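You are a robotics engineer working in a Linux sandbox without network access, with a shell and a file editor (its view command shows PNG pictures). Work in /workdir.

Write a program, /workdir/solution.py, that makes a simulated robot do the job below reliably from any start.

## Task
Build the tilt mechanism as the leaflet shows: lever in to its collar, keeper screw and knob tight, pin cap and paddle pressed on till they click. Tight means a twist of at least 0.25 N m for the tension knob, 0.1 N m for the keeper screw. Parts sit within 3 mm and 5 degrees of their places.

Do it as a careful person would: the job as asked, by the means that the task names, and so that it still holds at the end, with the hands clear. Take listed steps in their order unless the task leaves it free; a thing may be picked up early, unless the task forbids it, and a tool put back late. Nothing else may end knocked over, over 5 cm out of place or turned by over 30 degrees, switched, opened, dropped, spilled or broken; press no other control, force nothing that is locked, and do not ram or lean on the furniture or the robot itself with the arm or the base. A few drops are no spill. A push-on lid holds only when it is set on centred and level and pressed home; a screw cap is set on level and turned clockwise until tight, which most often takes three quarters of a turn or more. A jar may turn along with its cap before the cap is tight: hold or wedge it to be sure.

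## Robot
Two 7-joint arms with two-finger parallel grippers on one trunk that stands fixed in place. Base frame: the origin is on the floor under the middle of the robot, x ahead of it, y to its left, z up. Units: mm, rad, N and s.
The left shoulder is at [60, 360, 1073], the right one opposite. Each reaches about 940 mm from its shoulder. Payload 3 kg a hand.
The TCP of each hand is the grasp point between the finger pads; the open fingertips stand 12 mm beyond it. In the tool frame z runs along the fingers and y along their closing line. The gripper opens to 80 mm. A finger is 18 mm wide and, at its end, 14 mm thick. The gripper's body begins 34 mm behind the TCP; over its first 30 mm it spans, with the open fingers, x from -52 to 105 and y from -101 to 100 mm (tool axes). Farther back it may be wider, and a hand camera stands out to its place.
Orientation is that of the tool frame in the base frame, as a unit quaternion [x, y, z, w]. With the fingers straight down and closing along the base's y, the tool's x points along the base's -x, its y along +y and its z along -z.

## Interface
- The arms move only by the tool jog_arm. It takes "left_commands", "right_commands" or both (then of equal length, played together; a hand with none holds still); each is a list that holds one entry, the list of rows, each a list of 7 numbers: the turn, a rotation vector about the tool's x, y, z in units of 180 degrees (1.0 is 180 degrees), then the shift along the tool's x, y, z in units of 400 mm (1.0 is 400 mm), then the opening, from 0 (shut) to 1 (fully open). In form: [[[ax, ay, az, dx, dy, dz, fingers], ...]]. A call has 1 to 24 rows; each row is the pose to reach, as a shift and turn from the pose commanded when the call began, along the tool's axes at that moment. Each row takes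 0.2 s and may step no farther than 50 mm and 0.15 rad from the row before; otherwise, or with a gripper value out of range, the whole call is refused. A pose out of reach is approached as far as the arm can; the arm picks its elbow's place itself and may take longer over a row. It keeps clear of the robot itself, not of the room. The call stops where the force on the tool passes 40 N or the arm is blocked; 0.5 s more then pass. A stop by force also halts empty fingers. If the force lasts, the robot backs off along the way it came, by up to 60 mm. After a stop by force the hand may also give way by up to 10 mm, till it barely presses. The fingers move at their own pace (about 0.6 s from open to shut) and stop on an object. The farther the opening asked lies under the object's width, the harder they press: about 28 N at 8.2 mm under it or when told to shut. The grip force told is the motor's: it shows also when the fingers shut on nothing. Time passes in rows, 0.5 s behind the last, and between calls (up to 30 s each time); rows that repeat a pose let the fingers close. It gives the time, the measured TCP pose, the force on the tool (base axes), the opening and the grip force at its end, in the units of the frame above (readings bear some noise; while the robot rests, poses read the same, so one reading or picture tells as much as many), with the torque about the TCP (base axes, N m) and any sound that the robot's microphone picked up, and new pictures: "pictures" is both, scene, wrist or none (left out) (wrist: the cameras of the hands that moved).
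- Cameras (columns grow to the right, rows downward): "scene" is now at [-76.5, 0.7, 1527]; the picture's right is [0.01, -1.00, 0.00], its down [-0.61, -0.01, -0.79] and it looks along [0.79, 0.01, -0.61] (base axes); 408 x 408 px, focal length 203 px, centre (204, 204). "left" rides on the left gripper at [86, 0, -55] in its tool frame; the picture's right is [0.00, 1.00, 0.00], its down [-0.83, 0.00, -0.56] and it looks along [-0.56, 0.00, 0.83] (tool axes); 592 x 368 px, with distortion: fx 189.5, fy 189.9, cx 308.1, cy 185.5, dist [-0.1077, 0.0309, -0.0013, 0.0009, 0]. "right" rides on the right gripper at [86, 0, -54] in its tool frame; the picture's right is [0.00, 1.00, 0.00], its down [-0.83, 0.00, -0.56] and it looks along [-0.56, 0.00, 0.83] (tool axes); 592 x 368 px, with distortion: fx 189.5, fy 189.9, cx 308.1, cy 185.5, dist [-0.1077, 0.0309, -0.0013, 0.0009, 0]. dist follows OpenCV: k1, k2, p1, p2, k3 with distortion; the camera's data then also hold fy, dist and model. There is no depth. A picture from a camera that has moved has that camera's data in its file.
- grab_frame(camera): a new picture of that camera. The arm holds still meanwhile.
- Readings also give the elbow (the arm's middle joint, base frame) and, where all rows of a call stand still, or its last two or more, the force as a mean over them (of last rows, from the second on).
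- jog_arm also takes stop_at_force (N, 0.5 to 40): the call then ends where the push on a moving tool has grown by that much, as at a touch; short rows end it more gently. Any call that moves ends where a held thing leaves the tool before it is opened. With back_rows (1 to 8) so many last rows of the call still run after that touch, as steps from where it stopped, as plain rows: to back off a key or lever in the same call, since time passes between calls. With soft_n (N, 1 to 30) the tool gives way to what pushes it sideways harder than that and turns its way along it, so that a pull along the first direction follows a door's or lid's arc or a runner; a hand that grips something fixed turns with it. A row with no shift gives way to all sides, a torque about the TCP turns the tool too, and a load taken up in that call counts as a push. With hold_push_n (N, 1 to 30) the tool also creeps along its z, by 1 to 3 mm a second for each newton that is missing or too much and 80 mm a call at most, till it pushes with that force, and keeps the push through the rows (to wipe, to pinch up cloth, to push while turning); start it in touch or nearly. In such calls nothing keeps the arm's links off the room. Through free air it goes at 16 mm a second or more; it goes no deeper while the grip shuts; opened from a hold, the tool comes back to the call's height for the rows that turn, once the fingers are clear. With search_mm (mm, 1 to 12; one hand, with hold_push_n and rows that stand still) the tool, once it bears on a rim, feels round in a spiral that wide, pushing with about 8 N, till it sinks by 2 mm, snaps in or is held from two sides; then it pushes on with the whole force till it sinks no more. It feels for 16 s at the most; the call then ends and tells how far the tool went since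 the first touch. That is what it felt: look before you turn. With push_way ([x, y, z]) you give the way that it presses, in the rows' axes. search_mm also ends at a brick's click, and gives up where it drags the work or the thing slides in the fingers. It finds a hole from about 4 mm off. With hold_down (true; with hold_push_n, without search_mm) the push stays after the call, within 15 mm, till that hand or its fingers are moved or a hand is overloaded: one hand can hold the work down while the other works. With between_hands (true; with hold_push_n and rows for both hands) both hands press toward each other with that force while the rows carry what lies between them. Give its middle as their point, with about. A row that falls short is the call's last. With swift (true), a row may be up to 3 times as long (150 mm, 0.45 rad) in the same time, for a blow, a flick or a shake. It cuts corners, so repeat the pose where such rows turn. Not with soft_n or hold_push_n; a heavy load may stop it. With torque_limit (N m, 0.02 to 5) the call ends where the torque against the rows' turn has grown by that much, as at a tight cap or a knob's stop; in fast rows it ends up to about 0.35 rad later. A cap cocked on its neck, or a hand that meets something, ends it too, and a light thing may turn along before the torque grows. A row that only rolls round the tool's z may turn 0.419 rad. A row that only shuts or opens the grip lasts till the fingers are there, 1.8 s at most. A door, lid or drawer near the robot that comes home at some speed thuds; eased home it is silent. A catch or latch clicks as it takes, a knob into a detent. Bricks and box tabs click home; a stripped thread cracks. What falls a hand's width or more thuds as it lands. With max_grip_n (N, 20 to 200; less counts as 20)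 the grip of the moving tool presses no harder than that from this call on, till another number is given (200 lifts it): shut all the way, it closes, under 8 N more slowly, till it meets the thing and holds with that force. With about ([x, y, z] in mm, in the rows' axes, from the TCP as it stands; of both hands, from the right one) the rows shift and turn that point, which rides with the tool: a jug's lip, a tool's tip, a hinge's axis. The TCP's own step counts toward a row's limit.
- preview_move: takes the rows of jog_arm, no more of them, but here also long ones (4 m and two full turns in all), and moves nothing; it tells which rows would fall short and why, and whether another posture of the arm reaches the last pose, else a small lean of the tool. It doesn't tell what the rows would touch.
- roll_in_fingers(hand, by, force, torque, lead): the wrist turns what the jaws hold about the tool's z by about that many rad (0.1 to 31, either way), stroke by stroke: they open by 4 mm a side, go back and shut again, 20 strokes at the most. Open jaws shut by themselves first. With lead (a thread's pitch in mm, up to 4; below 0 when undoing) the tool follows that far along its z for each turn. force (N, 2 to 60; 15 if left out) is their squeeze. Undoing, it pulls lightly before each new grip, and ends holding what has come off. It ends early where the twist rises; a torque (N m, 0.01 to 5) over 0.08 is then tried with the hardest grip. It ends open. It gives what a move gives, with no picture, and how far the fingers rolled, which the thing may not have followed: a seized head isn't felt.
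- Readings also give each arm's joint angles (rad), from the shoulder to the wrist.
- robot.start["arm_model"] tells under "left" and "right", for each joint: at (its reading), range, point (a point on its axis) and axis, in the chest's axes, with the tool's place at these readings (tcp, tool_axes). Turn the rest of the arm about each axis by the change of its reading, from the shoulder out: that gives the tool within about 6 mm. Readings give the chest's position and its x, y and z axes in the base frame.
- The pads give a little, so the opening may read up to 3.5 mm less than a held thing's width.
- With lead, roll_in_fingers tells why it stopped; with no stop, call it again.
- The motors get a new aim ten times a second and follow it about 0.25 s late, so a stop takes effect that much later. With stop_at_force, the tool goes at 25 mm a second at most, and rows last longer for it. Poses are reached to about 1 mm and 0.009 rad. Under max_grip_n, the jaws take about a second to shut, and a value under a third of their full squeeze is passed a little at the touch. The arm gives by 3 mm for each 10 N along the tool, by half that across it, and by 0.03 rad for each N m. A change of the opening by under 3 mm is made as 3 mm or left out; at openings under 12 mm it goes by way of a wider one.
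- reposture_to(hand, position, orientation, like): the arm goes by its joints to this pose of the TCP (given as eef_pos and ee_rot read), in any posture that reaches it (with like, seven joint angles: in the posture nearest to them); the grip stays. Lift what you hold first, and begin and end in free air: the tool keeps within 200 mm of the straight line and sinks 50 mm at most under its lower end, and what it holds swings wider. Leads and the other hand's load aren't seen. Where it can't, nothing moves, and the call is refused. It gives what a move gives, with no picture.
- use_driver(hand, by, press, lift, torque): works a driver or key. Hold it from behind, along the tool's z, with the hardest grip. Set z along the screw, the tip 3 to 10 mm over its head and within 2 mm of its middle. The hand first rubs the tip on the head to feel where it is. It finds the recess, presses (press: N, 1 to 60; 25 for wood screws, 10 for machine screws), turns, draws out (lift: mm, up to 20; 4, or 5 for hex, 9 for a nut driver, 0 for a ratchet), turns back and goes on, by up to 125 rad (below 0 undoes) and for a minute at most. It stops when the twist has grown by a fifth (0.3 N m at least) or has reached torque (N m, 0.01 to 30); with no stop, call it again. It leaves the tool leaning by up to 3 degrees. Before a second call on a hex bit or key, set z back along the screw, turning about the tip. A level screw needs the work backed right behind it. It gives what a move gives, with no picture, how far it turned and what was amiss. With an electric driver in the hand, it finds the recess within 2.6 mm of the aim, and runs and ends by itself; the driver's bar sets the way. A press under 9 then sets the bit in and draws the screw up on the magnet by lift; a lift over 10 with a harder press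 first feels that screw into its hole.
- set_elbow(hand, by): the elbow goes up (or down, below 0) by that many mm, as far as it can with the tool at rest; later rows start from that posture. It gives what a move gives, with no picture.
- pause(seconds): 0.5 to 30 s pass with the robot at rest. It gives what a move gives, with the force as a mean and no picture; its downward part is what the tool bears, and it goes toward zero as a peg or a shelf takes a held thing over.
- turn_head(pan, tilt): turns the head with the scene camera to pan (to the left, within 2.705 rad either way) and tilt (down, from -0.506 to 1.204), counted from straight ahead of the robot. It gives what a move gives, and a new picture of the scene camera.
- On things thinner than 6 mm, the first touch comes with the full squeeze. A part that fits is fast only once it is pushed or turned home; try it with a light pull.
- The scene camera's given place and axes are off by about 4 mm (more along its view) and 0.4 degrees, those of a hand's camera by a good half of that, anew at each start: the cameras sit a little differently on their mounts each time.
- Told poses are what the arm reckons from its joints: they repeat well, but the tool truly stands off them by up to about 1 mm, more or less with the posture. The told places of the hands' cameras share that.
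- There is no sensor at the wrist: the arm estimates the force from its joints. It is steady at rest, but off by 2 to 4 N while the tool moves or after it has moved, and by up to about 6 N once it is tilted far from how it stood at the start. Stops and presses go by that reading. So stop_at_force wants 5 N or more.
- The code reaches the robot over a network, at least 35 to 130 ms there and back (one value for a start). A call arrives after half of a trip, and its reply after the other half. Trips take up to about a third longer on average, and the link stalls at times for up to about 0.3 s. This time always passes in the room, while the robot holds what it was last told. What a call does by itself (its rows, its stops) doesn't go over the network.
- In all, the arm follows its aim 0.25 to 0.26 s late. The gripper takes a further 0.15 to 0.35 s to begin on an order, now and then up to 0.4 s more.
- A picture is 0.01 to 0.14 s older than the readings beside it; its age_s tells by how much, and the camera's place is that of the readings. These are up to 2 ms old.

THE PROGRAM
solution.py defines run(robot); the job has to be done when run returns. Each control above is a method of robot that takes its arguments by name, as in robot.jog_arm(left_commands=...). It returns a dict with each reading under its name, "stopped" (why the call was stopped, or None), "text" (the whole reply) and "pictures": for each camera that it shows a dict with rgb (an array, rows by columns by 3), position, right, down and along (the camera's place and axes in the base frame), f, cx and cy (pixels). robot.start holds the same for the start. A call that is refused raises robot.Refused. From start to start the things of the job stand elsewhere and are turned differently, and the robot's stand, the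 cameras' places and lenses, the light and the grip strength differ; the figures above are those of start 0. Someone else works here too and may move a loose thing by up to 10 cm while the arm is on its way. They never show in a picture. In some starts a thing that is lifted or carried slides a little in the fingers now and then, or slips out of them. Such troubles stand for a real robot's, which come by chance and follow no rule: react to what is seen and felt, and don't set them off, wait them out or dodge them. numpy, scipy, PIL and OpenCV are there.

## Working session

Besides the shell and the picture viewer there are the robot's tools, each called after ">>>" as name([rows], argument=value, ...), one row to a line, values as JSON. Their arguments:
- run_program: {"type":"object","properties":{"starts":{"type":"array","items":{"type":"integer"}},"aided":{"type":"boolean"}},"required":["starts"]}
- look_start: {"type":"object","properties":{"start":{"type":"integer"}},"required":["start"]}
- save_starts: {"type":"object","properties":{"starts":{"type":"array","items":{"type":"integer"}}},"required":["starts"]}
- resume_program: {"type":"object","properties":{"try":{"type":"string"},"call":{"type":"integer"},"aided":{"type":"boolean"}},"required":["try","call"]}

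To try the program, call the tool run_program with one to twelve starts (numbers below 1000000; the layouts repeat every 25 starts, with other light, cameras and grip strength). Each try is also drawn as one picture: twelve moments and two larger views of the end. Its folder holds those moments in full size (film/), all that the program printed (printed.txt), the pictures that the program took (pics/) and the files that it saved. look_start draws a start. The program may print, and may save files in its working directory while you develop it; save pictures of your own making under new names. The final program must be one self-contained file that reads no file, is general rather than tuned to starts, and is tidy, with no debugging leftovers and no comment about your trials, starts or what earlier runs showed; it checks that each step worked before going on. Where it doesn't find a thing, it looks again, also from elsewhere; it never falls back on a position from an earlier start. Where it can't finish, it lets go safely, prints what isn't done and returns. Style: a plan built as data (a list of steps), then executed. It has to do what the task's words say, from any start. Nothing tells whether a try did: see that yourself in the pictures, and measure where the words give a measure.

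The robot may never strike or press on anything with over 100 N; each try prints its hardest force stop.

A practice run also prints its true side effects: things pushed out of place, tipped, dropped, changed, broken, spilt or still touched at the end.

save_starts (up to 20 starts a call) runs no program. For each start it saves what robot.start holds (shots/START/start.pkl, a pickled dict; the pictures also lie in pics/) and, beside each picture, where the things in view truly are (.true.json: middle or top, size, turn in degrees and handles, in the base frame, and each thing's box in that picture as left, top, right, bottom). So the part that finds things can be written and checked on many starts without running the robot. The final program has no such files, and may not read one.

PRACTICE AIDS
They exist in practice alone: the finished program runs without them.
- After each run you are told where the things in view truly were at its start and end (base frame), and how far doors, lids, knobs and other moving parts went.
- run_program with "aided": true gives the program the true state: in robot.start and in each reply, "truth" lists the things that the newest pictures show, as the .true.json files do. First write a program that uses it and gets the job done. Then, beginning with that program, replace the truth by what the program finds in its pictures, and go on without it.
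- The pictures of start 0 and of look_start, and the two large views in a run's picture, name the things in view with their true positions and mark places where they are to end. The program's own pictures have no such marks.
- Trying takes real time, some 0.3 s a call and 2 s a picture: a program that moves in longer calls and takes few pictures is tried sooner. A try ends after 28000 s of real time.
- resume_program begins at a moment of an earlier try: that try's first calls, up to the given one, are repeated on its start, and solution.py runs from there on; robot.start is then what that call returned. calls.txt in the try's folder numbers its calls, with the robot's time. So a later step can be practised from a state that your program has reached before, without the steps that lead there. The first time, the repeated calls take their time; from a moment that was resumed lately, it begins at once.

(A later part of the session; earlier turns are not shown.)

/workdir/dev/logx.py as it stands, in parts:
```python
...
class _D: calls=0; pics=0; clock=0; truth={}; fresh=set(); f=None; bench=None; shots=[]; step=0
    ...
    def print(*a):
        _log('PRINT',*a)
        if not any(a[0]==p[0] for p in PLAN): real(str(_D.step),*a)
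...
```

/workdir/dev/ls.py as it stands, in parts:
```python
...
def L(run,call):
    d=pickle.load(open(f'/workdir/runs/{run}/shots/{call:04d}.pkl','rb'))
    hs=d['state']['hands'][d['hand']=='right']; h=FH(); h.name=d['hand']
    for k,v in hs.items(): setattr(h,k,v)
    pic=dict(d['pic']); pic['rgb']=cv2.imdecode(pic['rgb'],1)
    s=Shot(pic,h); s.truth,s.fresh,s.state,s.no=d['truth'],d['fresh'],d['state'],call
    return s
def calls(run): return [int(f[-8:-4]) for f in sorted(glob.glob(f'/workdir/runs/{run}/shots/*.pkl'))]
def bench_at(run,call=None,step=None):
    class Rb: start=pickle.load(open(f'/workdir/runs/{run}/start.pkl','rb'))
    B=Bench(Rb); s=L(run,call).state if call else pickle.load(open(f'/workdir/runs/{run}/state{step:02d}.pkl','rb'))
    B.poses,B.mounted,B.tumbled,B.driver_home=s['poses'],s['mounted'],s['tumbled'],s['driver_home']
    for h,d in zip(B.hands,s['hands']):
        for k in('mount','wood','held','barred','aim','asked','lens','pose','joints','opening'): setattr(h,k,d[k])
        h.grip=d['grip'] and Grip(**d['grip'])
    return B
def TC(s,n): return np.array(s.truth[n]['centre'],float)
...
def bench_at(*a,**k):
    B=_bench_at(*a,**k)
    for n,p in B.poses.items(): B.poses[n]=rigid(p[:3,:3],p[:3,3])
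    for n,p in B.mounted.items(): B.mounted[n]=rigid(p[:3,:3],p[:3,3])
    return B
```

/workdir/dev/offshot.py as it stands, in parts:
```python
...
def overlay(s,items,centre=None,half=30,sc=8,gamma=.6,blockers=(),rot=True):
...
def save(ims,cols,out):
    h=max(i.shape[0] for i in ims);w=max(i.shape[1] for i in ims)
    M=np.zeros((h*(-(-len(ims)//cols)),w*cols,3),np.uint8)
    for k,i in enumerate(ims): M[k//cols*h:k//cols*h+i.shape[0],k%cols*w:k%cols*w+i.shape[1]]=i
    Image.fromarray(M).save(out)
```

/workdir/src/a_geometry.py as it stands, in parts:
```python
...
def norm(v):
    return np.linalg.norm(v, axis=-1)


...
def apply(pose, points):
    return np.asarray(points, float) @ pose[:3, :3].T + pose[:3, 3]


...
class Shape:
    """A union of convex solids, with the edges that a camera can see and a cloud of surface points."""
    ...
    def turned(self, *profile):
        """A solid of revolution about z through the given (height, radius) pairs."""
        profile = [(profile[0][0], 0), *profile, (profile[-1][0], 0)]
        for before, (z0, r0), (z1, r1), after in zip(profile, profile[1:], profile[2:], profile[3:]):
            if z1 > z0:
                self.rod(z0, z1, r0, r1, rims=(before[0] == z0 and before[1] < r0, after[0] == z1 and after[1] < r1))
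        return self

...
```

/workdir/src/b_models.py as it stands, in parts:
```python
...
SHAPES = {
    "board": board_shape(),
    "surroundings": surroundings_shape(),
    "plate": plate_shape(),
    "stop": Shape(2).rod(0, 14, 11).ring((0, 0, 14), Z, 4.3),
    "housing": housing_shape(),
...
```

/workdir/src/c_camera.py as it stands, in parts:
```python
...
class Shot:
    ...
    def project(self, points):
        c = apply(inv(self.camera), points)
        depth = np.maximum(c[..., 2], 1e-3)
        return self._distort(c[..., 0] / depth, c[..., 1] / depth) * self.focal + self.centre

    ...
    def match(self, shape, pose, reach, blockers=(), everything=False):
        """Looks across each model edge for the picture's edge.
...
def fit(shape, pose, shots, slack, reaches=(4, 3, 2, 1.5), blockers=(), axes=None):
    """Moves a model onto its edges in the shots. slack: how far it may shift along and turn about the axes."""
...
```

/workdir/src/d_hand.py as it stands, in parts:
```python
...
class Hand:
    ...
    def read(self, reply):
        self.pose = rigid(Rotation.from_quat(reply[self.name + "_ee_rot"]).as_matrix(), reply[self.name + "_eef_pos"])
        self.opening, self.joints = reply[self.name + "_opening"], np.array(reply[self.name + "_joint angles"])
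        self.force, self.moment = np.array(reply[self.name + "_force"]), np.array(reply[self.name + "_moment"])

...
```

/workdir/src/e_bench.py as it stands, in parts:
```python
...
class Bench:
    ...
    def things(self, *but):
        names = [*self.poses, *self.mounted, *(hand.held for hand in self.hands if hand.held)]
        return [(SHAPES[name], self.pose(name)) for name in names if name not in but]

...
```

```bash
cd /workdir; cat dev/base.py; grep -h "knob" runs/028_start*/log.txt | grep "EXAM\|CONFIRM\|SEARCH\|FIT pick" | cut -c1-200; for s in 19 1 6 11 2 3; do echo -n "$s: "; grep -B14 "EXAM knob" runs/028_start$s/log.txt | grep LOOK | awk '{printf "%s ",$1}'; echo; done
```

```text
"""offline helpers: exec(open('dev/base.py').read())"""
import glob,json,pickle,os,re,time,sys
exec(''.join(open(f).read() for f in sorted(glob.glob('/workdir/src/*.py'))))
np.set_printoptions(precision=1,suppress=True,linewidth=170)
NAMES={'mechanism plate':'plate','rubber stop':'stop','rocker housing':'housing','pivot pin':'pin','tension spring':'spring','spring sleeve':'sleeve','spring washer':'washer','height lever':'lever','lever keeper':'keeper','short gas lift':'gas lift','pin cap':'cap','tension knob':'knob','height paddle':'paddle','cross screwdriver':'screwdriver','keeper screw':'screw'}
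def offtruth(st):
    t={}
    for f in glob.glob(f'/workdir/shots/{st}/pics/*.true.json'):
        for x in json.load(open(f))['things']: t[NAMES.get(x['name'],x['name'])]=x
    for f in glob.glob(f'/workdir/runs/026_start{st}/survey.pkl'):
        for d in pickle.load(open(f,'rb')):
            for x in d['truth'] or []: t[NAMES.get(x['name'],x['name'])]=x
    return t
def world(st,seed=0):
    t=offtruth(st); rng=np.random.default_rng(st+100*seed)
    board=shift(t['pin']['centre'][0]+134,t['pin']['centre'][1]-321,749)
    W={'board':board,'surroundings':board}
    for n,x in t.items():
        if n not in PARTS: continue
        c=np.array(x['centre'],float); fl=shift(c[0],c[1],float(floor(board,c)))
        if PARTS[n].cradle is not None: W[n]=board@PARTS[n].cradle
        elif n in('plate','housing'): W[n]=fl@turn(Z,x['yaw']+90)
        elif n=='keeper': W[n]=fl@turn(Z,x['yaw']-90)
        elif n=='paddle': W[n]=fl@turn(Z,x['yaw']-180)@resting(n,*LYING)
        elif n=='screw': W[n]=fl@turn(Z,rng.uniform(0,360))@resting(n,*(INVERTED if x['tilt']>150 else (14,0)))
        elif x['tilt']>5:
            out=unit([beyond(board,c+a)-beyond(board,c) for a in np.eye(3)])
            W[n]=shift(c)@turn(np.cross(Z,out),x['tilt'])@shift(-SHAPES[n].middle)
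        else: W[n]=fl
    W['screwdriver']=board@shift(76,-250,0)@turn(Z,90)@resting('screwdriver',2.3,0)
    W.setdefault('screw',board@shift(38,-440,0)@turn(Z,rng.uniform(0,360))@resting("screw",14,0))
    W.setdefault('washer',board@PARTS['washer'].cradle)
    return W
def sethand(h,p):
    h.pose=h.aim=p; h.joints=h.arm.strain([p])[1][0]
def offbench(st,on=(),seed=0):
    class Rb: start=pickle.load(open(f'/workdir/shots/{st}/start.pkl','rb'))
    B=Bench(Rb); B.poses=world(st,seed)
    if on: B.poses['plate']=B.board@WORK
    for n in on:
        if n!='plate': del B.poses[n]; B.mounted[n]=SEATS[n]
    for h in B.hands: sethand(h,parked(h))
    return B
def why(B,h,tool,op,*but):
    c,q=h.arm.strain([tool]); sh=h.shape(op)
    print('strain',c,q.round(2).tolist(),'wrist',h.arm.links(q)[0][-1],'floor %.1f'%B.headroom(sh,tool),
          {n:round(g,1) for n in [*B.poses,*B.mounted] if n not in but and (g:=gap(sh,tool,apply(B.pose(n),SHAPES[n].cloud)))<15})
  20   17.4   SEARCH knob 0.51 err[-0.7, 0.1, -0.1] tilt 22 cpu 0.9
 292  545.7   EXAM knob sup 0.34 n 121 err[-0.9, 1.0, -0.2] tilt 22
 292  545.7   SEARCH knob 0.21 err[-6.1, 5.8, -4.6] tilt 22 | 0.08 err[-15.6, -15.7, -3.4] tilt 22 cpu 0.2
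 292  545.7   CONFIRM knob True err[-0.9, 1.0, -0.2] tilt 22 z [-0.36, -0.0, 0.93]
 295  552.1   FIT pick knob shots [295] sup 0.26 n 52 moved [0.8, -0.2, 0.0] turned [-0.0, 0.0, 0.0] err[-0.2, 0.8, -0.2] tilt 22
 310  575.6   EXAM knob sup 0.31 n 111 err[-0.6, 0.3, -0.3] tilt 0
 310  575.6   SEARCH knob 0.30 err[-1.0, 0.1, -0.1] tilt 0 cpu 0.1
 310  575.6   CONFIRM knob True err[-0.6, 0.3, 0.0] tilt 0 z [0.0, 0.0, 1.0]
 313  580.0   FIT pick knob shots [313] sup 0.34 n 71 moved [-0.4, -0.2, 0.0] turned [0.0, 0.0, -0.0] err[-1.1, 0.1, 0.0] tilt 0
  20   19.7   SEARCH knob 0.42 err[0.0, 0.5, 0.1] tilt 0 cpu 0.8
  84  150.5   SEARCH knob 0.20 err[-146.1, 13.9, -3.4] tilt 0 | 0.14 err[-284.9, -61.5, -8.4] tilt 0 | 0.12 err[-10.9, 7.3, 2.6] tilt 0 cpu 0.8
  20   20.1   SEARCH knob 0.41 err[-0.3, -0.2, 0.9] tilt 0 cpu 0.8
 276  523.9   EXAM knob sup 0.37 n 120 err[-0.4, -0.1, -0.1] tilt 0
 276  523.9   SEARCH knob 0.38 err[-0.4, -0.2, -0.0] tilt 0 cpu 0.1
 276  523.9   CONFIRM knob True err[-0.4, -0.2, 0.0] tilt 0 z [0.0, 0.0, 1.0]
 279  528.7   FIT pick knob shots [279] sup 0.27 n 71 moved [-0.2, -0.8, -0.0] turned [-0.0, -0.0, 0.2] err[-0.6, -1.0, -0.0] tilt 0
 307  766.4   EXAM knob sup 0.16 n 112 err[-0.9, -0.3, 0.4] tilt 0
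 307  766.4   SEARCH knob 0.03 err[46.9, -47.5, -64.3] tilt 0 | 0.02 err[46.4, -7.0, -70.0] tilt 0 cpu 0.3
 307  766.4   CONFIRM knob False  z 
 312  775.2   SEARCH knob 0.07 err[-131.3, -120.3, -64.2] tilt 0 | 0.06 err[63.6, 61.8, -70.0] tilt 0 | 0.04 err[-20.2, -79.4, -70.0] tilt 0 cpu 0.3
 316  780.8   SEARCH knob 0.09 err[-41.9, -97.3, -64.3] tilt 0 cpu 0.3
 320  787.3   SEARCH knob 0.03 err[-204.0, -19.5, -73.3] tilt 0 | 0.03 err[-186.4, 68.0, -74.8] tilt 0 | 0.03 err[-203.4, 10.0, -73.3] tilt 0 cpu 0.4
 325  795.5   SEARCH knob 0.27 err[-54.9, -98.0, -64.3] tilt 0 cpu 0.3
 330  805.7   EXAM knob sup 0.00 n 178 err[-55.8, -96.2, -64.3] tilt 0
 330  805.7   SEARCH knob 0.02 err[-9.0, -74.1, -70.0] tilt 0 | 0.01 err[-10.4, -99.5, -70.0] tilt 0 | 0.01 err[-34.6, -79.3, -70.0] tilt 0 cpu 0.3
 330  805.7   CONFIRM knob False  z 
 334  811.8   SEARCH knob 0.02 err[-183.9, -64.1, -75.2] tilt 0 | 0.02 err[-209.0, -85.3, -79.0] tilt 0 | 0.01 err[-194.3, -144.4, -73.3] tilt 0 cpu 0.4
 338  819.6   SEARCH knob 0.02 err[172.3, 303.1, -62.4] tilt 0 | 0.01 err[191.6, 278.1, -70.1] tilt 0 | 0.00 err[150.3, 267.4, -69.9] tilt 0 cpu 0.4
 342  825.5   SEARCH knob 0.02 err[-192.5, 221.8, -73.3] tilt 0 | 0.02 err[-206.5, 106.2, -79.0] tilt 0 | 0.02 err[-214.8, 200.5, -79.0] tilt 0 cpu 0.4
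 347  835.1   SEARCH knob 0.03 err[-56.7, -381.3, -64.3] tilt 0 STALE | 0.02 err[-47.3, -316.5, -70.0] tilt 0 STALE cpu 0.3
 351  842.7   SEARCH knob 0.03 err[-33.1, -358.0, -70.0] tilt 0 STALE | 0.03 err[-25.3, -379.5, -64.3] tilt 0 STALE cpu 0.4
 356  852.6   SEARCH knob 0.21 err[76.5, 431.5, -73.0] tilt 0 STALE cpu 0.5
 362  862.1   EXAM knob sup 0.17 n 154 err[77.1, 429.6, -71.3] tilt 0 STALE
 362  862.1   SEARCH knob 0.07 err[95.5, 427.6, -75.9] tilt 0 STALE cpu 0.5
 362  862.1   CONFIRM knob False  z 
 366  867.9   SEARCH knob 0.06 err[-145.3, 415.3, -73.0] tilt 0 STALE | 0.05 err[-176.0, 407.2, -80.2] tilt 0 STALE cpu 0.6
 371  877.4   SEARCH knob 0.02 err[45.1, -608.8, -79.0] tilt 0 STALE | 0.01 err[167.3, -618.4, -79.0] tilt 0 STALE cpu 0.3
 375  883.5   SEARCH knob 0.05 err[-0.1, -515.1, -69.5] tilt 0 STALE | 0.04 err[-149.7, -614.7, -79.0] tilt 0 STALE | 0.02 err[-101.3, -609.6, -79.0] tilt 0 STALE cpu 0.5
 382  895.9   SEARCH knob 0.08 err[76.4, 424.8, -74.2] tilt 0 STALE cpu 0.6
 386  901.7   SEARCH knob 0.25 err[96.2, 426.7, -74.7] tilt 0 STALE | 0.04 err[74.4, 408.1, -79.1] tilt 0 STALE cpu 0.6
 390  907.3   EXAM knob sup 0.21 n 137 err[96.0, 425.4, -74.2] tilt 0 STALE
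 390  907.3   SEARCH knob 0.23 err[114.4, 425.3, -73.5] tilt 0 STALE cpu 0.5
 390  907.3   CONFIRM knob False  z 
 394  913.6   SEARCH knob 0.05 err[-174.2, 386.2, -70.6] tilt 0 STALE | 0.05 err[-142.5, 413.5, -70.5] tilt 0 STALE cpu 0.6
 398  919.8   SEARCH knob 0.02 err[174.8, 154.7, -70.0] tilt 0 STALE | 0.02 err[195.0, 164.2, -74.0] tilt 0 STALE cpu 0.5
 402  926.3   SEARCH knob 0.02 err[-207.9, 98.0, -79.0] tilt 0 STALE | 0.01 err[-207.6, 119.6, -73.3] tilt 0 STALE | 0.01 err[-203.7, 245.2, -79.0] tilt 0 STALE cpu 0.3
 406  932.4   SEARCH knob 0.22 err[-46.1, -94.9, -64.3] tilt 0 cpu 0.4
 412  941.6   EXAM knob sup 0.10 n 173 err[45.6, 0.9, -65.3] tilt 2
 412  941.6   SEARCH knob 0.13 err[13.2, -10.1, -65.3] tilt 2 | 0.06 err[45.5, -4.9, -71.0] tilt 2 cpu 0.3
 412  941.6   CONFIRM knob False  z 
 416  949.0   SEARCH knob 0.11 err[-86.8, 13.8, -73.0] tilt 0 | 0.10 err[-54.9, 12.9, -65.8] tilt 0 cpu 0.7
 421  957.7   SEARCH knob 0.09 err[34.9, -0.6, -64.3] tilt 0 cpu 0.4
 425  963.9   SEARCH knob 0.10 err[-45.1, 2.1, -65.3] tilt 2 | 0.08 err[-15.7, 23.2, -71.9] tilt 2 | 0.07 err[-35.3, 21.6, -65.8] tilt 2 cpu 0.5
 430  975.7   SEARCH knob 0.21 err[149.8, -166.2, -65.3] tilt 0 | 0.14 err[90.0, -241.5, -71.0] tilt 0 cpu 0.4
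 435  981.9   EXAM knob sup 0.11 n 94 err[148.1, -167.8, -65.3] tilt 0
 435  981.9   SEARCH knob 0.13 err[153.4, -161.6, -71.0] tilt 0 cpu 0.3
 435  981.9   CONFIRM knob False  z 
 439  987.8   SEARCH knob 0.31 err[6.1, -291.9, -65.4] tilt 0 cpu 0.4
 444  996.5   EXAM knob sup 0.26 n 172 err[3.5, -291.3, -65.4] tilt 0
 444  996.5   SEARCH knob 0.19 err[5.0, -290.0, -65.3] tilt 0 cpu 0.3
 444  996.5   CONFIRM knob True err[3.5, -291.3, -65.3] tilt 0 z [-0.02, 1.0, 0.0]
 457 1034.1   EXAM knob sup 0.18 n 160 err[3.6, -290.7, -65.3] tilt 0
 457 1034.1   SEARCH knob 0.14 err[-3.0, -271.0, -65.3] tilt 0 cpu 0.3
 457 1034.1   CONFIRM knob False  z 
 461 1039.5   SEARCH knob 0.26 err[8.5, -290.4, -65.1] tilt 0 | 0.06 err[-8.9, -227.9, -71.0] tilt 0 cpu 0.3
 466 1045.1   EXAM knob sup 0.15 n 192 err[8.8, -289.8, -65.1] tilt 0
 466 1045.1   SEARCH knob 0.19 err[5.5, -290.5, -65.3] tilt 0 cpu 0.3
 466 1045.1   CONFIRM knob False  z 
 470 1051.9   SEARCH knob 0.36 err[2.9, -286.5, -65.3] tilt 0 cpu 0.3
 475 1059.1   EXAM knob sup 0.21 n 157 err[2.6, -287.5, -65.3] tilt 0
 475 1059.1   SEARCH knob 0.24 err[4.6, -287.4, -65.4] tilt 0 | 0.14 err[-6.8, -263.1, -65.3] tilt 0 cpu 0.3
 475 1059.1   CONFIRM knob False  z 
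 479 1065.8   SEARCH knob 0.28 err[5.9, -291.6, -65.3] tilt 0 cpu 0.4
 484 1074.5   EXAM knob sup 0.27 n 176 err[3.3, -291.2, -65.4] tilt 0
 484 1074.5   SEARCH knob 0.19 err[5.1, -290.2, -65.3] tilt 0 | 0.09 err[-4.0, -265.8, -71.0] tilt 0 cpu 0.3
 484 1074.5   CONFIRM knob True err[3.3, -291.2, -65.3] tilt 0 z [-0.01, 1.0, 0.0]
 493 1105.1   EXAM knob sup 0.20 n 194 err[3.1, -291.4, -65.4] tilt 0
 493 1105.1   SEARCH knob 0.13 err[8.5, -287.3, -65.3] tilt 0 cpu 0.3
 493 1105.1   CONFIRM knob False  z 
 497 1110.5   SEARCH knob 0.28 err[3.9, -290.9, -65.2] tilt 0 | 0.14 err[1.0, -214.0, -71.0] tilt 0 cpu 0.4
 502 1116.2   EXAM knob sup 0.25 n 179 err[3.5, -291.1, -65.2] tilt 0
 502 1116.2   SEARCH knob 0.15 err[5.8, -289.9, -65.3] tilt 0 | 0.07 err[-4.8, -265.9, -71.0] tilt 0 cpu 0.3
 502 1116.2   CONFIRM knob False  z 
 506 1122.3   SEARCH knob 0.36 err[3.0, -286.5, -65.3] tilt 0 cpu 0.3
 511 1129.4   EXAM knob sup 0.21 n 153 err[4.7, -287.4, -65.6] tilt 0
 511 1129.4   SEARCH knob 0.21 err[4.8, -287.3, -65.5] tilt 0 | 0.14 err[-6.8, -263.3, -65.3] tilt 0 cpu 0.3
 511 1129.4   CONFIRM knob False  z 
 515 1136.0   SEARCH knob 0.28 err[6.6, -292.0, -65.4] tilt 0 | 0.08 err[-7.5, -244.7, -71.0] tilt 0 cpu 0.3
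 520 1144.4   EXAM knob sup 0.21 n 173 err[3.9, -290.8, -65.5] tilt 0
 520 1144.4   SEARCH knob 0.20 err[4.6, -290.0, -65.4] tilt 0 | 0.06 err[-4.6, -266.1, -71.0] tilt 0 cpu 0.3
 520 1144.4   CONFIRM knob False  z 
 524 1150.0   SEARCH knob 0.17 err[77.3, -253.6, -71.0] tilt 0 | 0.03 err[157.1, -493.5, -80.0] tilt 0 | 0.02 err[188.3, -495.0, -80.0] tilt 0 cpu 0.4
 528 1155.2   SEARCH knob 0.15 err[89.3, -241.5, -71.0] tilt 0 | 0.14 err[152.4, -162.6, -65.3] tilt 0 cpu 0.4
 533 1167.8   SEARCH knob 0.10 err[123.1, -141.8, -71.1] tilt 0 | 0.03 err[112.0, -27.0, -65.3] tilt 0 cpu 0.4
 538 1175.7   SEARCH knob 0.10 err[141.6, -152.9, -71.1] tilt 0 cpu 0.4
 542 1184.5   SEARCH knob 0.02 err[-104.2, 272.6, -74.3] tilt 0 | 0.02 err[-104.3, 188.5, -80.0] tilt 0 | 0.01 err[-99.0, 229.9, -80.0] tilt 0 cpu 0.3
 546 1190.1   SEARCH knob 0.05 err[248.7, 63.7, -71.0] tilt 0 STALE | 0.04 err[274.8, 63.1, -62.1] tilt 0 STALE cpu 0.4
 550 1196.0   SEARCH knob 0.02 err[-105.1, 203.3, -80.0] tilt 0 STALE | 0.01 err[-99.3, 299.7, -74.3] tilt 0 STALE cpu 0.3
 554 1201.5   SEARCH knob 0.08 err[272.2, 263.4, -63.8] tilt 0 STALE | 0.07 err[251.6, 270.9, -71.1] tilt 0 STALE cpu 0.4
 558 1207.6   SEARCH knob 0.03 err[-27.0, 498.1, -64.7] tilt 0 STALE cpu 0.5
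 562 1213.7   SEARCH knob 0.06 err[181.4, 505.0, -66.5] tilt 0 STALE | 0.04 err[145.8, 500.3, -64.4] tilt 0 STALE | 0.03 err[122.2, 504.4, -66.5] tilt 0 STALE cpu 0.6
  20   17.9   SEARCH knob 0.40 err[-0.0, -0.3, 0.2] tilt 0 cpu 0.7
 256  498.0   EXAM knob sup 0.30 n 121 err[-0.8, 1.6, 0.2] tilt 0
 256  498.0   SEARCH knob 0.30 err[-0.8, 1.6, 0.2] tilt 0 cpu 0.1
 256  498.0   CONFIRM knob True err[-0.8, 1.6, 0.0] tilt 0 z [0.0, -0.0, 1.0]
 259  502.8   FIT pick knob shots [259] sup 0.35 n 71 moved [-0.1, -0.6, -0.0] turned [0.0, -0.0, -0.2] err[-0.9, 1.0, -0.0] tilt 0
 287  739.3   EXAM knob sup 0.15 n 121 err[-0.2, 0.9, 0.4] tilt 0
 287  739.3   SEARCH knob 0.04 err[29.8, -46.4, -64.3] tilt 0 | 0.03 err[47.0, 3.3, -70.0] tilt 0 cpu 0.3
 287  739.3   CONFIRM knob False  z 
 292  748.1   SEARCH knob 0.05 err[-79.2, -137.9, -64.2] tilt 0 | 0.05 err[57.0, 64.1, -69.9] tilt 0 | 0.03 err[-54.9, -87.7, -64.3] tilt 0 cpu 0.4
 296  754.6   SEARCH knob 0.04 err[-28.5, -73.2, -70.0] tilt 0 cpu 0.3
 300  761.5   SEARCH knob 0.04 err[-204.7, 1.4, -73.3] tilt 0 cpu 0.4
 305  770.2   SEARCH knob 0.11 err[-50.4, -98.0, -64.3] tilt 0 cpu 0.3
 309  776.3   SEARCH knob 0.06 err[-189.8, -239.1, -74.2] tilt 0 | 0.02 err[-181.2, -70.2, -79.1] tilt 0 | 0.02 err[-169.6, -234.9, -74.1] tilt 0 cpu 0.6
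 313  784.6   SEARCH knob 0.02 err[190.0, 167.7, -71.7] tilt 0 | 0.01 err[146.3, 165.8, -69.9] tilt 0 cpu 0.4
 317  791.3   SEARCH knob 0.01 err[-174.5, 192.9, -74.2] tilt 0 | 0.01 err[-175.9, 163.4, -79.2] tilt 0 cpu 0.6
 322  802.4   SEARCH knob 0.03 err[-32.1, -326.6, -64.3] tilt 0 | 0.02 err[-52.3, -386.1, -70.0] tilt 0 cpu 0.3
 326  811.2   SEARCH knob 0.03 err[-159.6, -446.1, -62.7] tilt 0 | 0.02 err[-183.6, -446.4, -75.3] tilt 0 | 0.02 err[-112.1, -439.7, -70.0] tilt 0 cpu 0.5
 331  821.8   SEARCH knob 0.29 err[93.8, 434.8, -74.4] tilt 0 cpu 0.6
 335  826.9   EXAM knob sup 0.14 n 112 err[93.4, 433.6, -73.8] tilt 0
 335  826.9   SEARCH knob 0.14 err[65.8, 433.6, -72.6] tilt 0 | 0.02 err[55.5, 404.4, -71.1] tilt 0 cpu 0.5
 335  826.9   CONFIRM knob False  z 
 339  833.2   SEARCH knob 0.07 err[-183.0, 383.1, -65.3] tilt 0 | 0.06 err[-149.7, 413.0, -78.8] tilt 0 cpu 0.6
 344  843.9   SEARCH knob 0.01 err[39.1, -606.6, -79.0] tilt 0 | 0.01 err[171.6, -617.5, -79.0] tilt 0 cpu 0.3
 348  849.5   SEARCH knob 0.03 err[8.5, -504.6, -73.0] tilt 0 | 0.02 err[-96.1, -608.3, -79.0] tilt 0 | 0.02 err[-164.4, -608.3, -79.0] tilt 0 cpu 0.4
 355  863.5   SEARCH knob 0.08 err[58.9, 426.6, -77.4] tilt 0 cpu 0.6
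 359  870.6   SEARCH knob 0.30 err[100.5, 430.2, -73.1] tilt 0 | 0.03 err[70.7, 409.1, -80.2] tilt 0 cpu 0.6
 363  875.6   EXAM knob sup 0.11 n 112 err[103.3, 433.5, -72.0] tilt 0
 363  875.6   SEARCH knob 0.16 err[78.8, 433.3, -71.9] tilt 0 | 0.05 err[103.1, 433.8, -77.3] tilt 0 cpu 0.5
 363  875.6   CONFIRM knob False  z 
 367  881.7   SEARCH knob 0.06 err[-184.0, 388.6, -71.6] tilt 0 | 0.05 err[-152.2, 414.6, -73.0] tilt 0 cpu 0.6
 371  888.2   SEARCH knob 0.03 err[175.8, 157.1, -57.1] tilt 0 | 0.03 err[193.0, 157.6, -73.2] tilt 0 | 0.01 err[145.2, 155.6, -70.0] tilt 0 cpu 0.5
 375  895.3   SEARCH knob 0.01 err[-181.8, 175.8, -72.7] tilt 0 | 0.01 err[-170.4, 152.3, -64.1] tilt 0 cpu 0.6
 379  904.1   SEARCH knob 0.17 err[-38.3, -95.7, -64.3] tilt 0 cpu 0.3
 383  910.8   SEARCH knob 0.09 err[-193.8, -6.7, -71.6] tilt 0 cpu 0.4
 388  920.3   SEARCH knob 0.09 err[-49.2, -97.9, -64.3] tilt 0 cpu 0.4
 392  926.3   SEARCH knob 0.05 err[-190.0, -225.3, -74.3] tilt 0 | 0.03 err[-175.5, -53.9, -80.9] tilt 0 | 0.02 err[-166.6, -134.3, -81.7] tilt 0 cpu 0.6
 397  938.9   SEARCH knob 0.06 err[-26.7, -318.9, -64.3] tilt 0 | 0.03 err[-50.6, -330.7, -70.0] tilt 0 | 0.02 err[-48.5, -380.3, -70.0] tilt 0 cpu 0.4
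 401  947.7   SEARCH knob 0.04 err[-95.9, -317.4, -70.0] tilt 0 | 0.03 err[-186.0, -448.6, -75.4] tilt 0 | 0.02 err[-159.9, -444.1, -70.1] tilt 0 cpu 0.4
 405  954.1   SEARCH knob 0.03 err[35.8, -613.8, -78.9] tilt 0 | 0.01 err[169.4, -618.5, -79.0] tilt 0 cpu 0.3
 409  960.0   SEARCH knob 0.03 err[8.1, -504.5, -73.7] tilt 0 | 0.02 err[-121.5, -608.8, -79.0] tilt 0 cpu 0.5
 416  974.9   SEARCH knob 0.10 err[49.9, 425.1, -74.3] tilt 0 | 0.09 err[77.4, 428.3, -73.1] tilt 0 cpu 0.6
 420  981.2   SEARCH knob 0.31 err[107.2, 430.4, -72.0] tilt 0 cpu 0.6
 424  986.3   EXAM knob sup 0.12 n 107 err[108.2, 433.4, -72.5] tilt 0
 424  986.3   SEARCH knob 0.20 err[83.4, 433.2, -72.4] tilt 0 cpu 0.5
 424  986.3   CONFIRM knob False  z 
 428  992.3   SEARCH knob 0.06 err[-181.2, 395.5, -62.8] tilt 0 | 0.05 err[-152.1, 414.5, -73.3] tilt 0 | 0.00 err[-64.1, 476.1, -79.0] tilt 0 cpu 0.5
 432  998.5   SEARCH knob 0.02 err[193.3, 157.6, -73.1] tilt 0 | 0.01 err[147.3, 168.8, -70.0] tilt 0 cpu 0.5
 436 1005.3   SEARCH knob 0.01 err[-181.6, 219.5, -72.6] tilt 0 | 0.01 err[-180.4, 196.4, -73.6] tilt 0 | 0.01 err[-172.1, 166.3, -70.9] tilt 0 cpu 0.6
 440 1014.1   SEARCH knob 0.04 err[-37.7, -100.4, -70.0] tilt 0 | 0.01 err[-60.3, -76.2, -70.0] tilt 0 cpu 0.3
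 444 1021.0   SEARCH knob 0.04 err[-192.2, 44.6, -81.0] tilt 0 | 0.04 err[-199.4, 17.1, -73.3] tilt 0 cpu 0.5
 449 1029.8   SEARCH knob 0.10 err[-53.8, -98.6, -64.3] tilt 0 cpu 0.4
 453 1035.9   SEARCH knob 0.05 err[-157.3, -224.0, -64.4] tilt 0 | 0.03 err[-175.4, -53.7, -79.8] tilt 0 | 0.02 err[-182.9, -233.8, -64.6] tilt 0 cpu 0.6
 458 1048.4   SEARCH knob 0.05 err[-26.6, -316.9, -64.3] tilt 0 | 0.04 err[-49.1, -330.7, -70.0] tilt 0 | 0.04 err[-52.9, -261.2, -70.0] tilt 0 cpu 0.4
 462 1057.2   SEARCH knob 0.02 err[-112.0, -439.7, -70.0] tilt 0 | 0.01 err[-32.8, -371.3, -64.3] tilt 0 cpu 0.4
 466 1063.4   SEARCH knob 0.02 err[52.2, -606.3, -79.0] tilt 0 | 0.01 err[173.0, -618.2, -79.0] tilt 0 cpu 0.3
 470 1070.5   SEARCH knob 0.06 err[6.6, -520.7, -69.4] tilt 0 | 0.02 err[-106.6, -614.0, -79.0] tilt 0 cpu 0.5
 477 1084.1   SEARCH knob 0.12 err[72.1, 435.9, -72.3] tilt 0 cpu 0.6
 481 1090.5   SEARCH knob 0.14 err[84.9, 428.2, -73.8] tilt 0 | 0.03 err[73.7, 409.5, -79.2] tilt 0 cpu 0.5
 485 1097.0   SEARCH knob 0.12 err[-151.7, 423.2, -72.3] tilt 0 | 0.07 err[-183.0, 381.6, -65.0] tilt 0 | 0.00 err[-64.1, 476.1, -79.0] tilt 0 cpu 0.6
 489 1103.2   SEARCH knob 0.03 err[193.1, 165.9, -73.5] tilt 0 | 0.02 err[176.5, 156.2, -59.5] tilt 0 | 0.01 err[150.7, 176.9, -70.6] tilt 0 cpu 0.5
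 493 1110.1   SEARCH knob 0.03 err[-181.2, 356.0, -79.0] tilt 0 | 0.02 err[-181.2, 212.4, -72.8] tilt 0 | 0.01 err[-180.8, 157.1, -71.2] tilt 0 cpu 0.6
 497 1118.9   SEARCH knob 0.03 err[-33.2, -86.7, -70.0] tilt 0 | 0.02 err[27.2, 77.4, -70.0] tilt 0 cpu 0.3
 501 1125.6   SEARCH knob 0.04 err[-204.2, 3.2, -73.3] tilt 0 | 0.02 err[-201.5, 34.1, -79.0] tilt 0 cpu 0.4
 506 1134.7   SEARCH knob 0.09 err[-53.1, -100.7, -64.3] tilt 0 cpu 0.3
 510 1140.7   SEARCH knob 0.03 err[-194.4, -239.0, -73.0] tilt 0 | 0.02 err[-177.7, -53.6, -81.1] tilt 0 | 0.02 err[-190.3, -67.8, -73.6] tilt 0 cpu 0.6
 515 1152.9   SEARCH knob 0.06 err[-26.9, -317.1, -64.3] tilt 0 | 0.05 err[-47.9, -325.1, -70.0] tilt 0 | 0.01 err[-46.1, -257.1, -70.0] tilt 0 cpu 0.4
 519 1161.6   SEARCH knob 0.03 err[-31.3, -366.3, -70.0] tilt 0 | 0.01 err[-112.1, -439.4, -70.0] tilt 0 cpu 0.3
 523 1167.8   SEARCH knob 0.03 err[39.6, -613.7, -78.9] tilt 0 | 0.01 err[172.4, -617.4, -79.0] tilt 0 cpu 0.3
 527 1173.4   SEARCH knob 0.03 err[9.3, -503.8, -73.8] tilt 0 | 0.02 err[-124.7, -608.2, -79.0] tilt 0 cpu 0.5
  20   16.6   SEARCH knob 0.41 err[0.8, 0.6, -0.2] tilt 0 cpu 0.8
 118  216.0   EXAM knob sup 0.33 n 126 err[0.3, -0.6, 0.3] tilt 0
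 118  216.0   SEARCH knob 0.35 err[0.6, -0.2, 0.3] tilt 0 cpu 0.2
 118  216.0   CONFIRM knob True err[0.6, -0.2, 0.3] tilt 0 z [0.11, -0.11, 0.99]
 121  222.9   FIT pick knob shots [121] sup 0.25 n 77 moved [0.9, 0.1, 0.0] turned [0.0, -0.0, -0.0] err[1.5, -0.1, 0.3] tilt 0
 318  600.1   EXAM knob sup 0.27 n 123 err[-0.5, -0.1, 0.2] tilt 0
 318  600.1   SEARCH knob 0.27 err[0.4, -0.9, 0.1] tilt 0 cpu 0.1
 318  600.1   CONFIRM knob True err[0.4, -0.9, 0.0] tilt 0 z [-0.0, -0.0, 1.0]
 321  604.7   FIT pick knob shots [321] sup 0.24 n 71 moved [0.0, 0.0, 0.0] turned [0.0, -0.0, 0.0] err[0.4, -0.9, 0.0] tilt 0
 349  803.5   EXAM knob sup 0.18 n 111 err[-0.0, -0.9, 1.4] tilt 0
 349  803.5   SEARCH knob 0.04 err[34.0, -44.2, -64.3] tilt 0 cpu 0.3
 349  803.5   CONFIRM knob False  z 
 353  811.5   SEARCH knob 0.07 err[77.6, -7.0, -64.3] tilt 0 | 0.07 err[86.6, 49.2, -64.3] tilt 0 | 0.04 err[-31.8, -75.2, -70.0] tilt 0 cpu 0.4
 357  816.9   SEARCH knob 0.14 err[1.3, -96.8, -65.3] tilt 0 | 0.07 err[64.4, -76.9, -65.3] tilt 0 cpu 0.4
 362  823.4   SEARCH knob 0.07 err[-211.5, 18.7, -73.3] tilt 0 | 0.04 err[-207.1, -4.5, -79.0] tilt 0 | 0.02 err[-207.5, 109.6, -79.0] tilt 0 cpu 0.4
 368  832.7   SEARCH knob 0.13 err[120.4, -205.4, -70.0] tilt 0 | 0.12 err[93.8, -10.8, -69.9] tilt 0 | 0.08 err[114.9, -16.0, -64.2] tilt 0 cpu 0.4
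 372  839.4   SEARCH knob 0.08 err[-197.8, -209.6, -75.6] tilt 0 | 0.04 err[-197.3, -166.9, -73.3] tilt 0 | 0.00 err[-215.6, -103.6, -79.0] tilt 0 cpu 0.4
 376  847.1   SEARCH knob 0.02 err[191.6, 257.2, -67.3] tilt 0 | 0.01 err[162.0, 279.9, -70.6] tilt 0 cpu 0.6
 380  852.8   SEARCH knob 0.03 err[-178.7, 208.6, -72.9] tilt 0 | 0.02 err[-160.6, 184.0, -69.6] tilt 0 cpu 0.6
 385  862.5   SEARCH knob 0.08 err[186.5, -305.0, -66.7] tilt 0 | 0.01 err[-59.6, -378.8, -70.0] tilt 0 cpu 0.5
 389  868.3   SEARCH knob 0.09 err[-198.7, -381.7, -76.8] tilt 0 | 0.03 err[-177.2, -365.1, -78.6] tilt 0 | 0.03 err[-182.2, -404.2, -71.5] tilt 0 cpu 0.5
 394  878.1   SEARCH knob 0.14 err[98.2, 433.0, -81.9] tilt 0 cpu 0.6
 398  884.0   SEARCH knob 0.09 err[-137.8, 426.4, -72.7] tilt 0 cpu 0.6
 403  893.5   SEARCH knob 0.02 err[-50.1, -369.9, -70.0] tilt 0 | 0.02 err[-73.6, -368.4, -70.0] tilt 0 cpu 0.4
 407  900.5   SEARCH knob 0.02 err[-208.4, -461.8, -79.0] tilt 0 | 0.02 err[-211.2, -520.8, -79.0] tilt 0 | 0.02 err[-209.3, -492.7, -79.0] tilt 0 cpu 0.3
 414  913.1   SEARCH knob 0.07 err[73.7, 423.5, -75.4] tilt 0 cpu 0.6
 418  919.3   SEARCH knob 0.20 err[97.3, 424.9, -74.1] tilt 0 cpu 0.6
 422  925.1   SEARCH knob 0.04 err[-152.1, 296.6, -69.0] tilt 0 | 0.04 err[-165.0, 317.8, -64.2] tilt 0 | 0.02 err[-152.3, 403.3, -70.5] tilt 0 cpu 0.6
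 426  931.4   SEARCH knob 0.02 err[35.3, 97.5, -70.0] tilt 0 | 0.02 err[30.8, 77.9, -64.3] tilt 0 cpu 0.4
 430  937.3   SEARCH knob 0.03 err[-156.5, 274.2, -69.5] tilt 0 | 0.03 err[-174.3, 250.9, -72.2] tilt 0 cpu 0.6
 434  943.4   SEARCH knob 0.08 err[-12.7, -93.3, -70.0] tilt 0 | 0.05 err[63.6, -80.2, -64.3] tilt 0 cpu 0.4
 438  949.4   SEARCH knob 0.04 err[-196.7, 22.5, -77.6] tilt 0 cpu 0.5
 444  958.5   SEARCH knob 0.12 err[92.4, -9.1, -69.9] tilt 0 | 0.12 err[116.3, -198.5, -69.9] tilt 0 | 0.08 err[120.1, -15.0, -64.3] tilt 0 cpu 0.4
 448  964.2   SEARCH knob 0.09 err[-110.6, -230.7, -64.4] tilt 0 | 0.05 err[-90.1, -250.8, -70.0] tilt 0 | 0.01 err[-213.9, -192.4, -79.0] tilt 0 cpu 0.4
 453  975.8   SEARCH knob 0.09 err[189.9, -293.9, -69.9] tilt 0 | 0.00 err[-59.0, -377.6, -70.0] tilt 0 cpu 0.5
 457  981.6   SEARCH knob 0.07 err[-197.5, -359.3, -76.0] tilt 0 | 0.05 err[-205.8, -377.9, -81.9] tilt 0 | 0.03 err[-181.2, -417.1, -70.7] tilt 0 cpu 0.5
 461  987.9   SEARCH knob 0.03 err[78.5, -503.9, -72.2] tilt 0 | 0.01 err[59.7, -521.0, -76.9] tilt 0 cpu 0.6
 465  994.0   SEARCH knob 0.03 err[-4.6, -502.3, -73.3] tilt 0 | 0.02 err[-202.1, -528.8, -79.1] tilt 0 | 0.01 err[-217.5, -493.5, -79.0] tilt 0 cpu 0.4
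 472 1007.0   SEARCH knob 0.25 err[91.0, 431.7, -74.4] tilt 0 cpu 0.5
 478 1018.7   EXAM knob sup 0.04 n 137 err[91.1, 430.8, -74.2] tilt 0
 478 1018.7   SEARCH knob 0.26 err[115.8, 419.2, -71.9] tilt 0 | 0.05 err[87.4, 408.7, -78.4] tilt 0 cpu 0.6
 478 1018.7   CONFIRM knob True err[115.8, 419.2, -73.3] tilt 0 z [0.02, 1.0, 0.0]
 484 1030.7   EXAM knob sup 0.27 n 193 err[115.3, 418.6, -69.7] tilt 0
 484 1030.7   SEARCH knob 0.25 err[129.4, 418.8, -73.4] tilt 0 | 0.12 err[108.5, 427.5, -77.5] tilt 0 cpu 0.5
 484 1030.7   CONFIRM knob True err[115.3, 418.6, -69.7] tilt 0 z [0.02, 0.99, 0.14]
  20   17.6   SEARCH knob 0.55 err[0.3, 1.0, 0.6] tilt 22 cpu 0.9
 285  560.2   EXAM knob sup 0.39 n 124 err[-0.5, -0.2, 0.2] tilt 22
 285  560.2   SEARCH knob 0.32 err[-1.3, -0.3, 0.1] tilt 22 cpu 0.2
 285  560.2   CONFIRM knob True err[-0.5, -0.2, 0.2] tilt 22 z [-0.02, 0.4, 0.92]
 288  567.0   FIT pick knob shots [288] sup 0.33 n 66 moved [-1.0, 0.4, 0.0] turned [-0.0, -0.0, 0.0] err[-1.5, 0.2, 0.2] tilt 22
 299  589.3   EXAM knob sup 0.13 n 132 err[-10.5, 2.8, -1.8] tilt 32
 299  589.3   SEARCH knob 0.31 err[0.4, 0.3, 0.4] tilt 32 cpu 0.2
 299  589.3   CONFIRM knob True err[0.4, 0.3, 0.4] tilt 32 z [0.05, 0.47, 0.88]
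 302  596.1   FIT pick knob shots [302] sup 0.39 n 64 moved [-0.8, -0.0, -0.0] turned [-0.0, -0.0, 0.2] err[-0.4, 0.2, 0.4] tilt 32
 315  620.8   EXAM knob sup 0.03 n 131 err[-28.1, -32.8, 0.8] tilt 90
 315  620.8   SEARCH knob 0.16 err[2.1, 4.9, -6.0] tilt 90 cpu 0.1
 315  620.8   CONFIRM knob False  z 
 319  626.2   SEARCH knob 0.21 err[-0.8, 5.2, -6.0] tilt 90 cpu 0.2
 324  633.2   EXAM knob sup 0.14 n 111 err[1.7, 2.2, -6.0] tilt 90
 324  633.2   SEARCH knob 0.12 err[-1.2, 1.1, -5.9] tilt 90 cpu 0.1
 324  633.2   CONFIRM knob False  z 
 328  639.0   SEARCH knob 0.23 err[3.4, 4.1, -6.0] tilt 90 | 0.17 err[-17.9, -15.2, -6.1] tilt 90 cpu 0.2
 333  646.2   EXAM knob sup 0.14 n 121 err[1.5, 2.7, -6.0] tilt 90
 333  646.2   SEARCH knob 0.13 err[2.8, 6.3, -6.0] tilt 90 cpu 0.1
 333  646.2   CONFIRM knob False  z 
 337  652.6   SEARCH knob 0.18 err[2.2, -1.0, -6.0] tilt 90 cpu 0.2
 341  661.5   SEARCH knob 0.02 err[-155.3, -168.0, -6.0] tilt 90 | 0.01 err[-154.4, -93.1, -6.0] tilt 90 | 0.01 err[-155.3, -202.6, -6.0] tilt 90 cpu 0.2
 345  667.1   SEARCH knob 0.01 err[19.2, -75.0, 3.0] tilt 90 | 0.00 err[1.1, -98.8, 3.0] tilt 90 cpu 0.2
 349  673.1   SEARCH knob 0.03 err[-152.4, -326.8, -3.9] tilt 90 | 0.01 err[-163.7, -306.7, -6.0] tilt 90 cpu 0.2
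 353  680.0   SEARCH knob 0.03 err[214.7, -355.6, 3.1] tilt 90 cpu 0.2
 357  687.0   SEARCH knob 0.02 err[-155.1, -522.4, -6.0] tilt 90 | 0.01 err[-154.9, -641.1, -6.0] tilt 90 cpu 0.2
 362  693.1   SEARCH knob 0.01 err[107.5, -488.9, 3.0] tilt 90 | 0.01 err[96.3, -520.2, 3.0] tilt 90 cpu 0.2
 367  704.7   SEARCH knob 0.03 err[-127.0, -899.6, -6.9] tilt 90 | 0.02 err[-145.0, -819.1, -6.0] tilt 90 cpu 0.3
 371  710.3   SEARCH knob 0.04 err[10.4, -768.3, 3.0] tilt 90 cpu 0.2
 375  718.6   SEARCH knob 0.01 err[-165.3, -967.0, -5.9] tilt 90 | 0.01 err[-159.7, -867.9, -6.0] tilt 90 | 0.01 err[-164.7, -938.6, -6.0] tilt 90 cpu 0.2
 379  724.5   SEARCH knob 0.02 err[7.3, -810.3, 3.0] tilt 90 | 0.01 err[107.5, -955.0, 1.9] tilt 90 | 0.01 err[91.4, -939.7, 2.4] tilt 90 cpu 0.2
 386  738.2   SEARCH knob 0.40 err[0.2, 0.8, -0.3] tilt 90 cpu 0.4
 391  746.1   EXAM knob sup 0.39 n 155 err[0.5, 1.1, -0.3] tilt 90
 391  746.1   SEARCH knob 0.15 err[-3.2, 2.6, -5.9] tilt 90 cpu 0.3
 391  746.1   CONFIRM knob True err[0.5, 1.1, -0.3] tilt 90 z [-0.82, 0.57, 0.0]
 395  757.2   FIT pick knob shots [395] sup 0.48 n 72 moved [-1.0, -0.4, 0.0] turned [-0.0, -0.0, -0.2] err[-0.5, 0.6, -0.3] tilt 90
 411  788.9   EXAM knob sup 0.26 n 120 err[-0.1, 0.5, 0.1] tilt 0
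 411  788.9   SEARCH knob 0.29 err[-0.8, 0.6, 0.3] tilt 0 cpu 0.3
 411  788.9   CONFIRM knob True err[-0.8, 0.6, 0.0] tilt 0 z [0.0, 0.0, 1.0]
 414  792.6   FIT pick knob shots [414] sup 0.23 n 71 moved [-0.3, 0.5, -0.0] turned [-0.0, -0.0, -0.1] err[-1.1, 1.1, -0.0] tilt 0
19: 271 274 276 301 303 305 307 320 322 325 328 330 351 354 356 359 362 380 382 384 386 388 390 402 404 406 409 412 425 428 430 433 435 437 439 442 444 451 455 457 459 461 464 466 468 470 473 475 477 479 482 484 487 491 493 495 497 500 502 504 506 509 511 513 515 518 520 
1: 287 290 292 302 308 310 
6: 280 283 285 294 297 299 310 313 315 317 319 322 324 326 328 331 333 382 384 386 389 391 403 409 411 
11: 
2: 251 254 256 281 283 285 287 324 326 329 331 333 335 353 355 357 359 361 363 414 416 418 420 422 424 
3: 111 113 116 118 313 316 318 343 345 347 349 468 470 472 474 478 480 482 484 
```

```bash
cd /workdir; export OMP_NUM_THREADS=1; cat > dev/ev_knob.py <<'EOF'
exec(open('dev/ls.py').read())
pairs={'19':[(274,276)],'1':[(290,292),(308,310)],'6':[(283,285),(297,299),(389,391),(409,411)],'2':[(254,256)],'3':[(116,118),(316,318)]}
data=[]
for st,ps in pairs.items():
    for p in ps:
        run='028_start'+st; shots=[L(run,c) for c in p]
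        nxt=[c for c in calls(run) if c>p[1]][0]
        B=bench_at(run,nxt); pose=B.poses['knob']
        data.append((st,p,shots,pose,B.things('knob'),TC(shots[1],'knob')))
def ev(shape,show=False):
    out=[]
    for st,p,shots,pose,bl,tc in data:
        f=fit(shape,pose,shots,(4,4,.5,.3,.3,8),(3,2,1.5),bl); e=apply(f.pose,(0,0,21))-tc
        out.append((f.support,norm(e[:2])))
        if show: print(st,p,'%.2f'%f.support,f.count,e)
    return np.array(out).mean(0)
if __name__=='__main__':
    print(ev(SHAPES['knob'],True))
    def mk(q):
        rb,z1,R,z2,z3,rt=q
        return Shape(3).turned((0,16),(4,16),(4,rb),(z1,R),(z2,R),(z3,rt))
    q=np.array([24.3,9,26.7,37,42,24.3]); best=ev(mk(q))[0]
    for step in (1.5,.7,.4):
        for it in range(2):
            for i in range(6):
                for s in (step,-step):
                    while True:
                        r=q.copy(); r[i]+=s*(2 if i in(1,3) else 1); v=ev(mk(r))[0]
                        if v>best+.002: q,best=r,v
                        else: break
        print(q,best)
    print(ev(mk(q),True))
    ims=[overlay(d[2][1],[(mk(q),fit(mk(q),d[3],d[2],(4,4,.5,.3,.3,8),(3,2,1.5),d[4]).pose)],d[5],half=50,sc=4) for d in data[:8]]
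    save(ims,4,'tmp/k.png')
EOF
python3 dev/ev_knob.py
```

```text
19 (274, 276) 0.38 120 [-0.4 -0.1 -0.1]
1 (290, 292) 0.33 118 [-0.9  1.1 -0.2]
1 (308, 310) 0.32 120 [-0.9  0.2 -0.2]
6 (283, 285) 0.39 127 [-0.5 -0.2  0.2]
6 (297, 299) 0.32 122 [0.2 0.3 0.4]
6 (389, 391) 0.39 155 [ 0.5  1.1 -0.3]
6 (409, 411) 0.29 103 [-0.4  0.6  0.2]
2 (254, 256) 0.30 121 [-0.9  1.6  0.2]
3 (116, 118) 0.34 136 [ 0.5 -0.2  0.3]
3 (316, 318) 0.25 116 [ 0.5 -1.   0.1]
[0.3 0.9]
[22.8  9.  26.7 43.  42.  24.3] 0.6348638188276026
[22.8  9.  26.7 43.  42.  24.3] 0.6348638188276026
[22.4  9.8 26.7 42.2 42.  24.3] 0.6517331886385319
19 (274, 276) 0.92 22 [-1.4 -0.9  0. ]
1 (290, 292) 0.48 22 [-1.   0.9 -0.2]
1 (308, 310) 0.27 11 [-0.6 -0.1 -0. ]
6 (283, 285) 0.92 11 [-0.7 -0.2  0.2]
6 (297, 299) 0.67 29 [-0.6 -1.3  0.5]
6 (389, 391) 0.48 48 [ 1.3  0.4 -0.2]
6 (409, 411) 0.88 11 [-0.9  0.6  0. ]
2 (254, 256) 0.79 23 [-1.9  0.8  0. ]
3 (116, 118) 0.41 33 [-0.  -0.3  0.3]
3 (316, 318) 0.70 11 [ 0.4 -1.2 -0. ]
[0.7 1.2]
```

```bash
cd /workdir; export OMP_NUM_THREADS=1; cat > /tmp/k2.py <<'EOF'
__name__='x'
exec(open('dev/ev_knob.py').read())
ims=[]
for d in [data[i] for i in (0,2,7,5)]:
    f=fit(SHAPES['knob'],d[3],d[2],(4,4,.5,.3,.3,8),(3,2,1.5),d[4])
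    for s in d[2]:
        sc=4;half=48
        im=overlay(s,[],d[5],half=half,sc=sc,rot=False,gamma=.45)
        pts,g,off,w=s.match(SHAPES['knob'],f.pose,1.5,d[4]); px=s.project(pts); c=s.project(d[5][None])[0]; o=np.array([int(c[0])-half,int(c[1])-half])
        for q,a,b in zip(px,off,w):
            v=b*np.exp(-(a/.7)**2); cv2.circle(im,tuple(int(round(x)) for x in (q-o+.5)*sc-.5),1,(int(255*(1-v)),int(255*v),0),-1)
        ims.append(im[::-1,::-1].copy())
save(ims,4,'tmp/k.png')
EOF
python3 /tmp/k2.py
```

```text
(no output)
```

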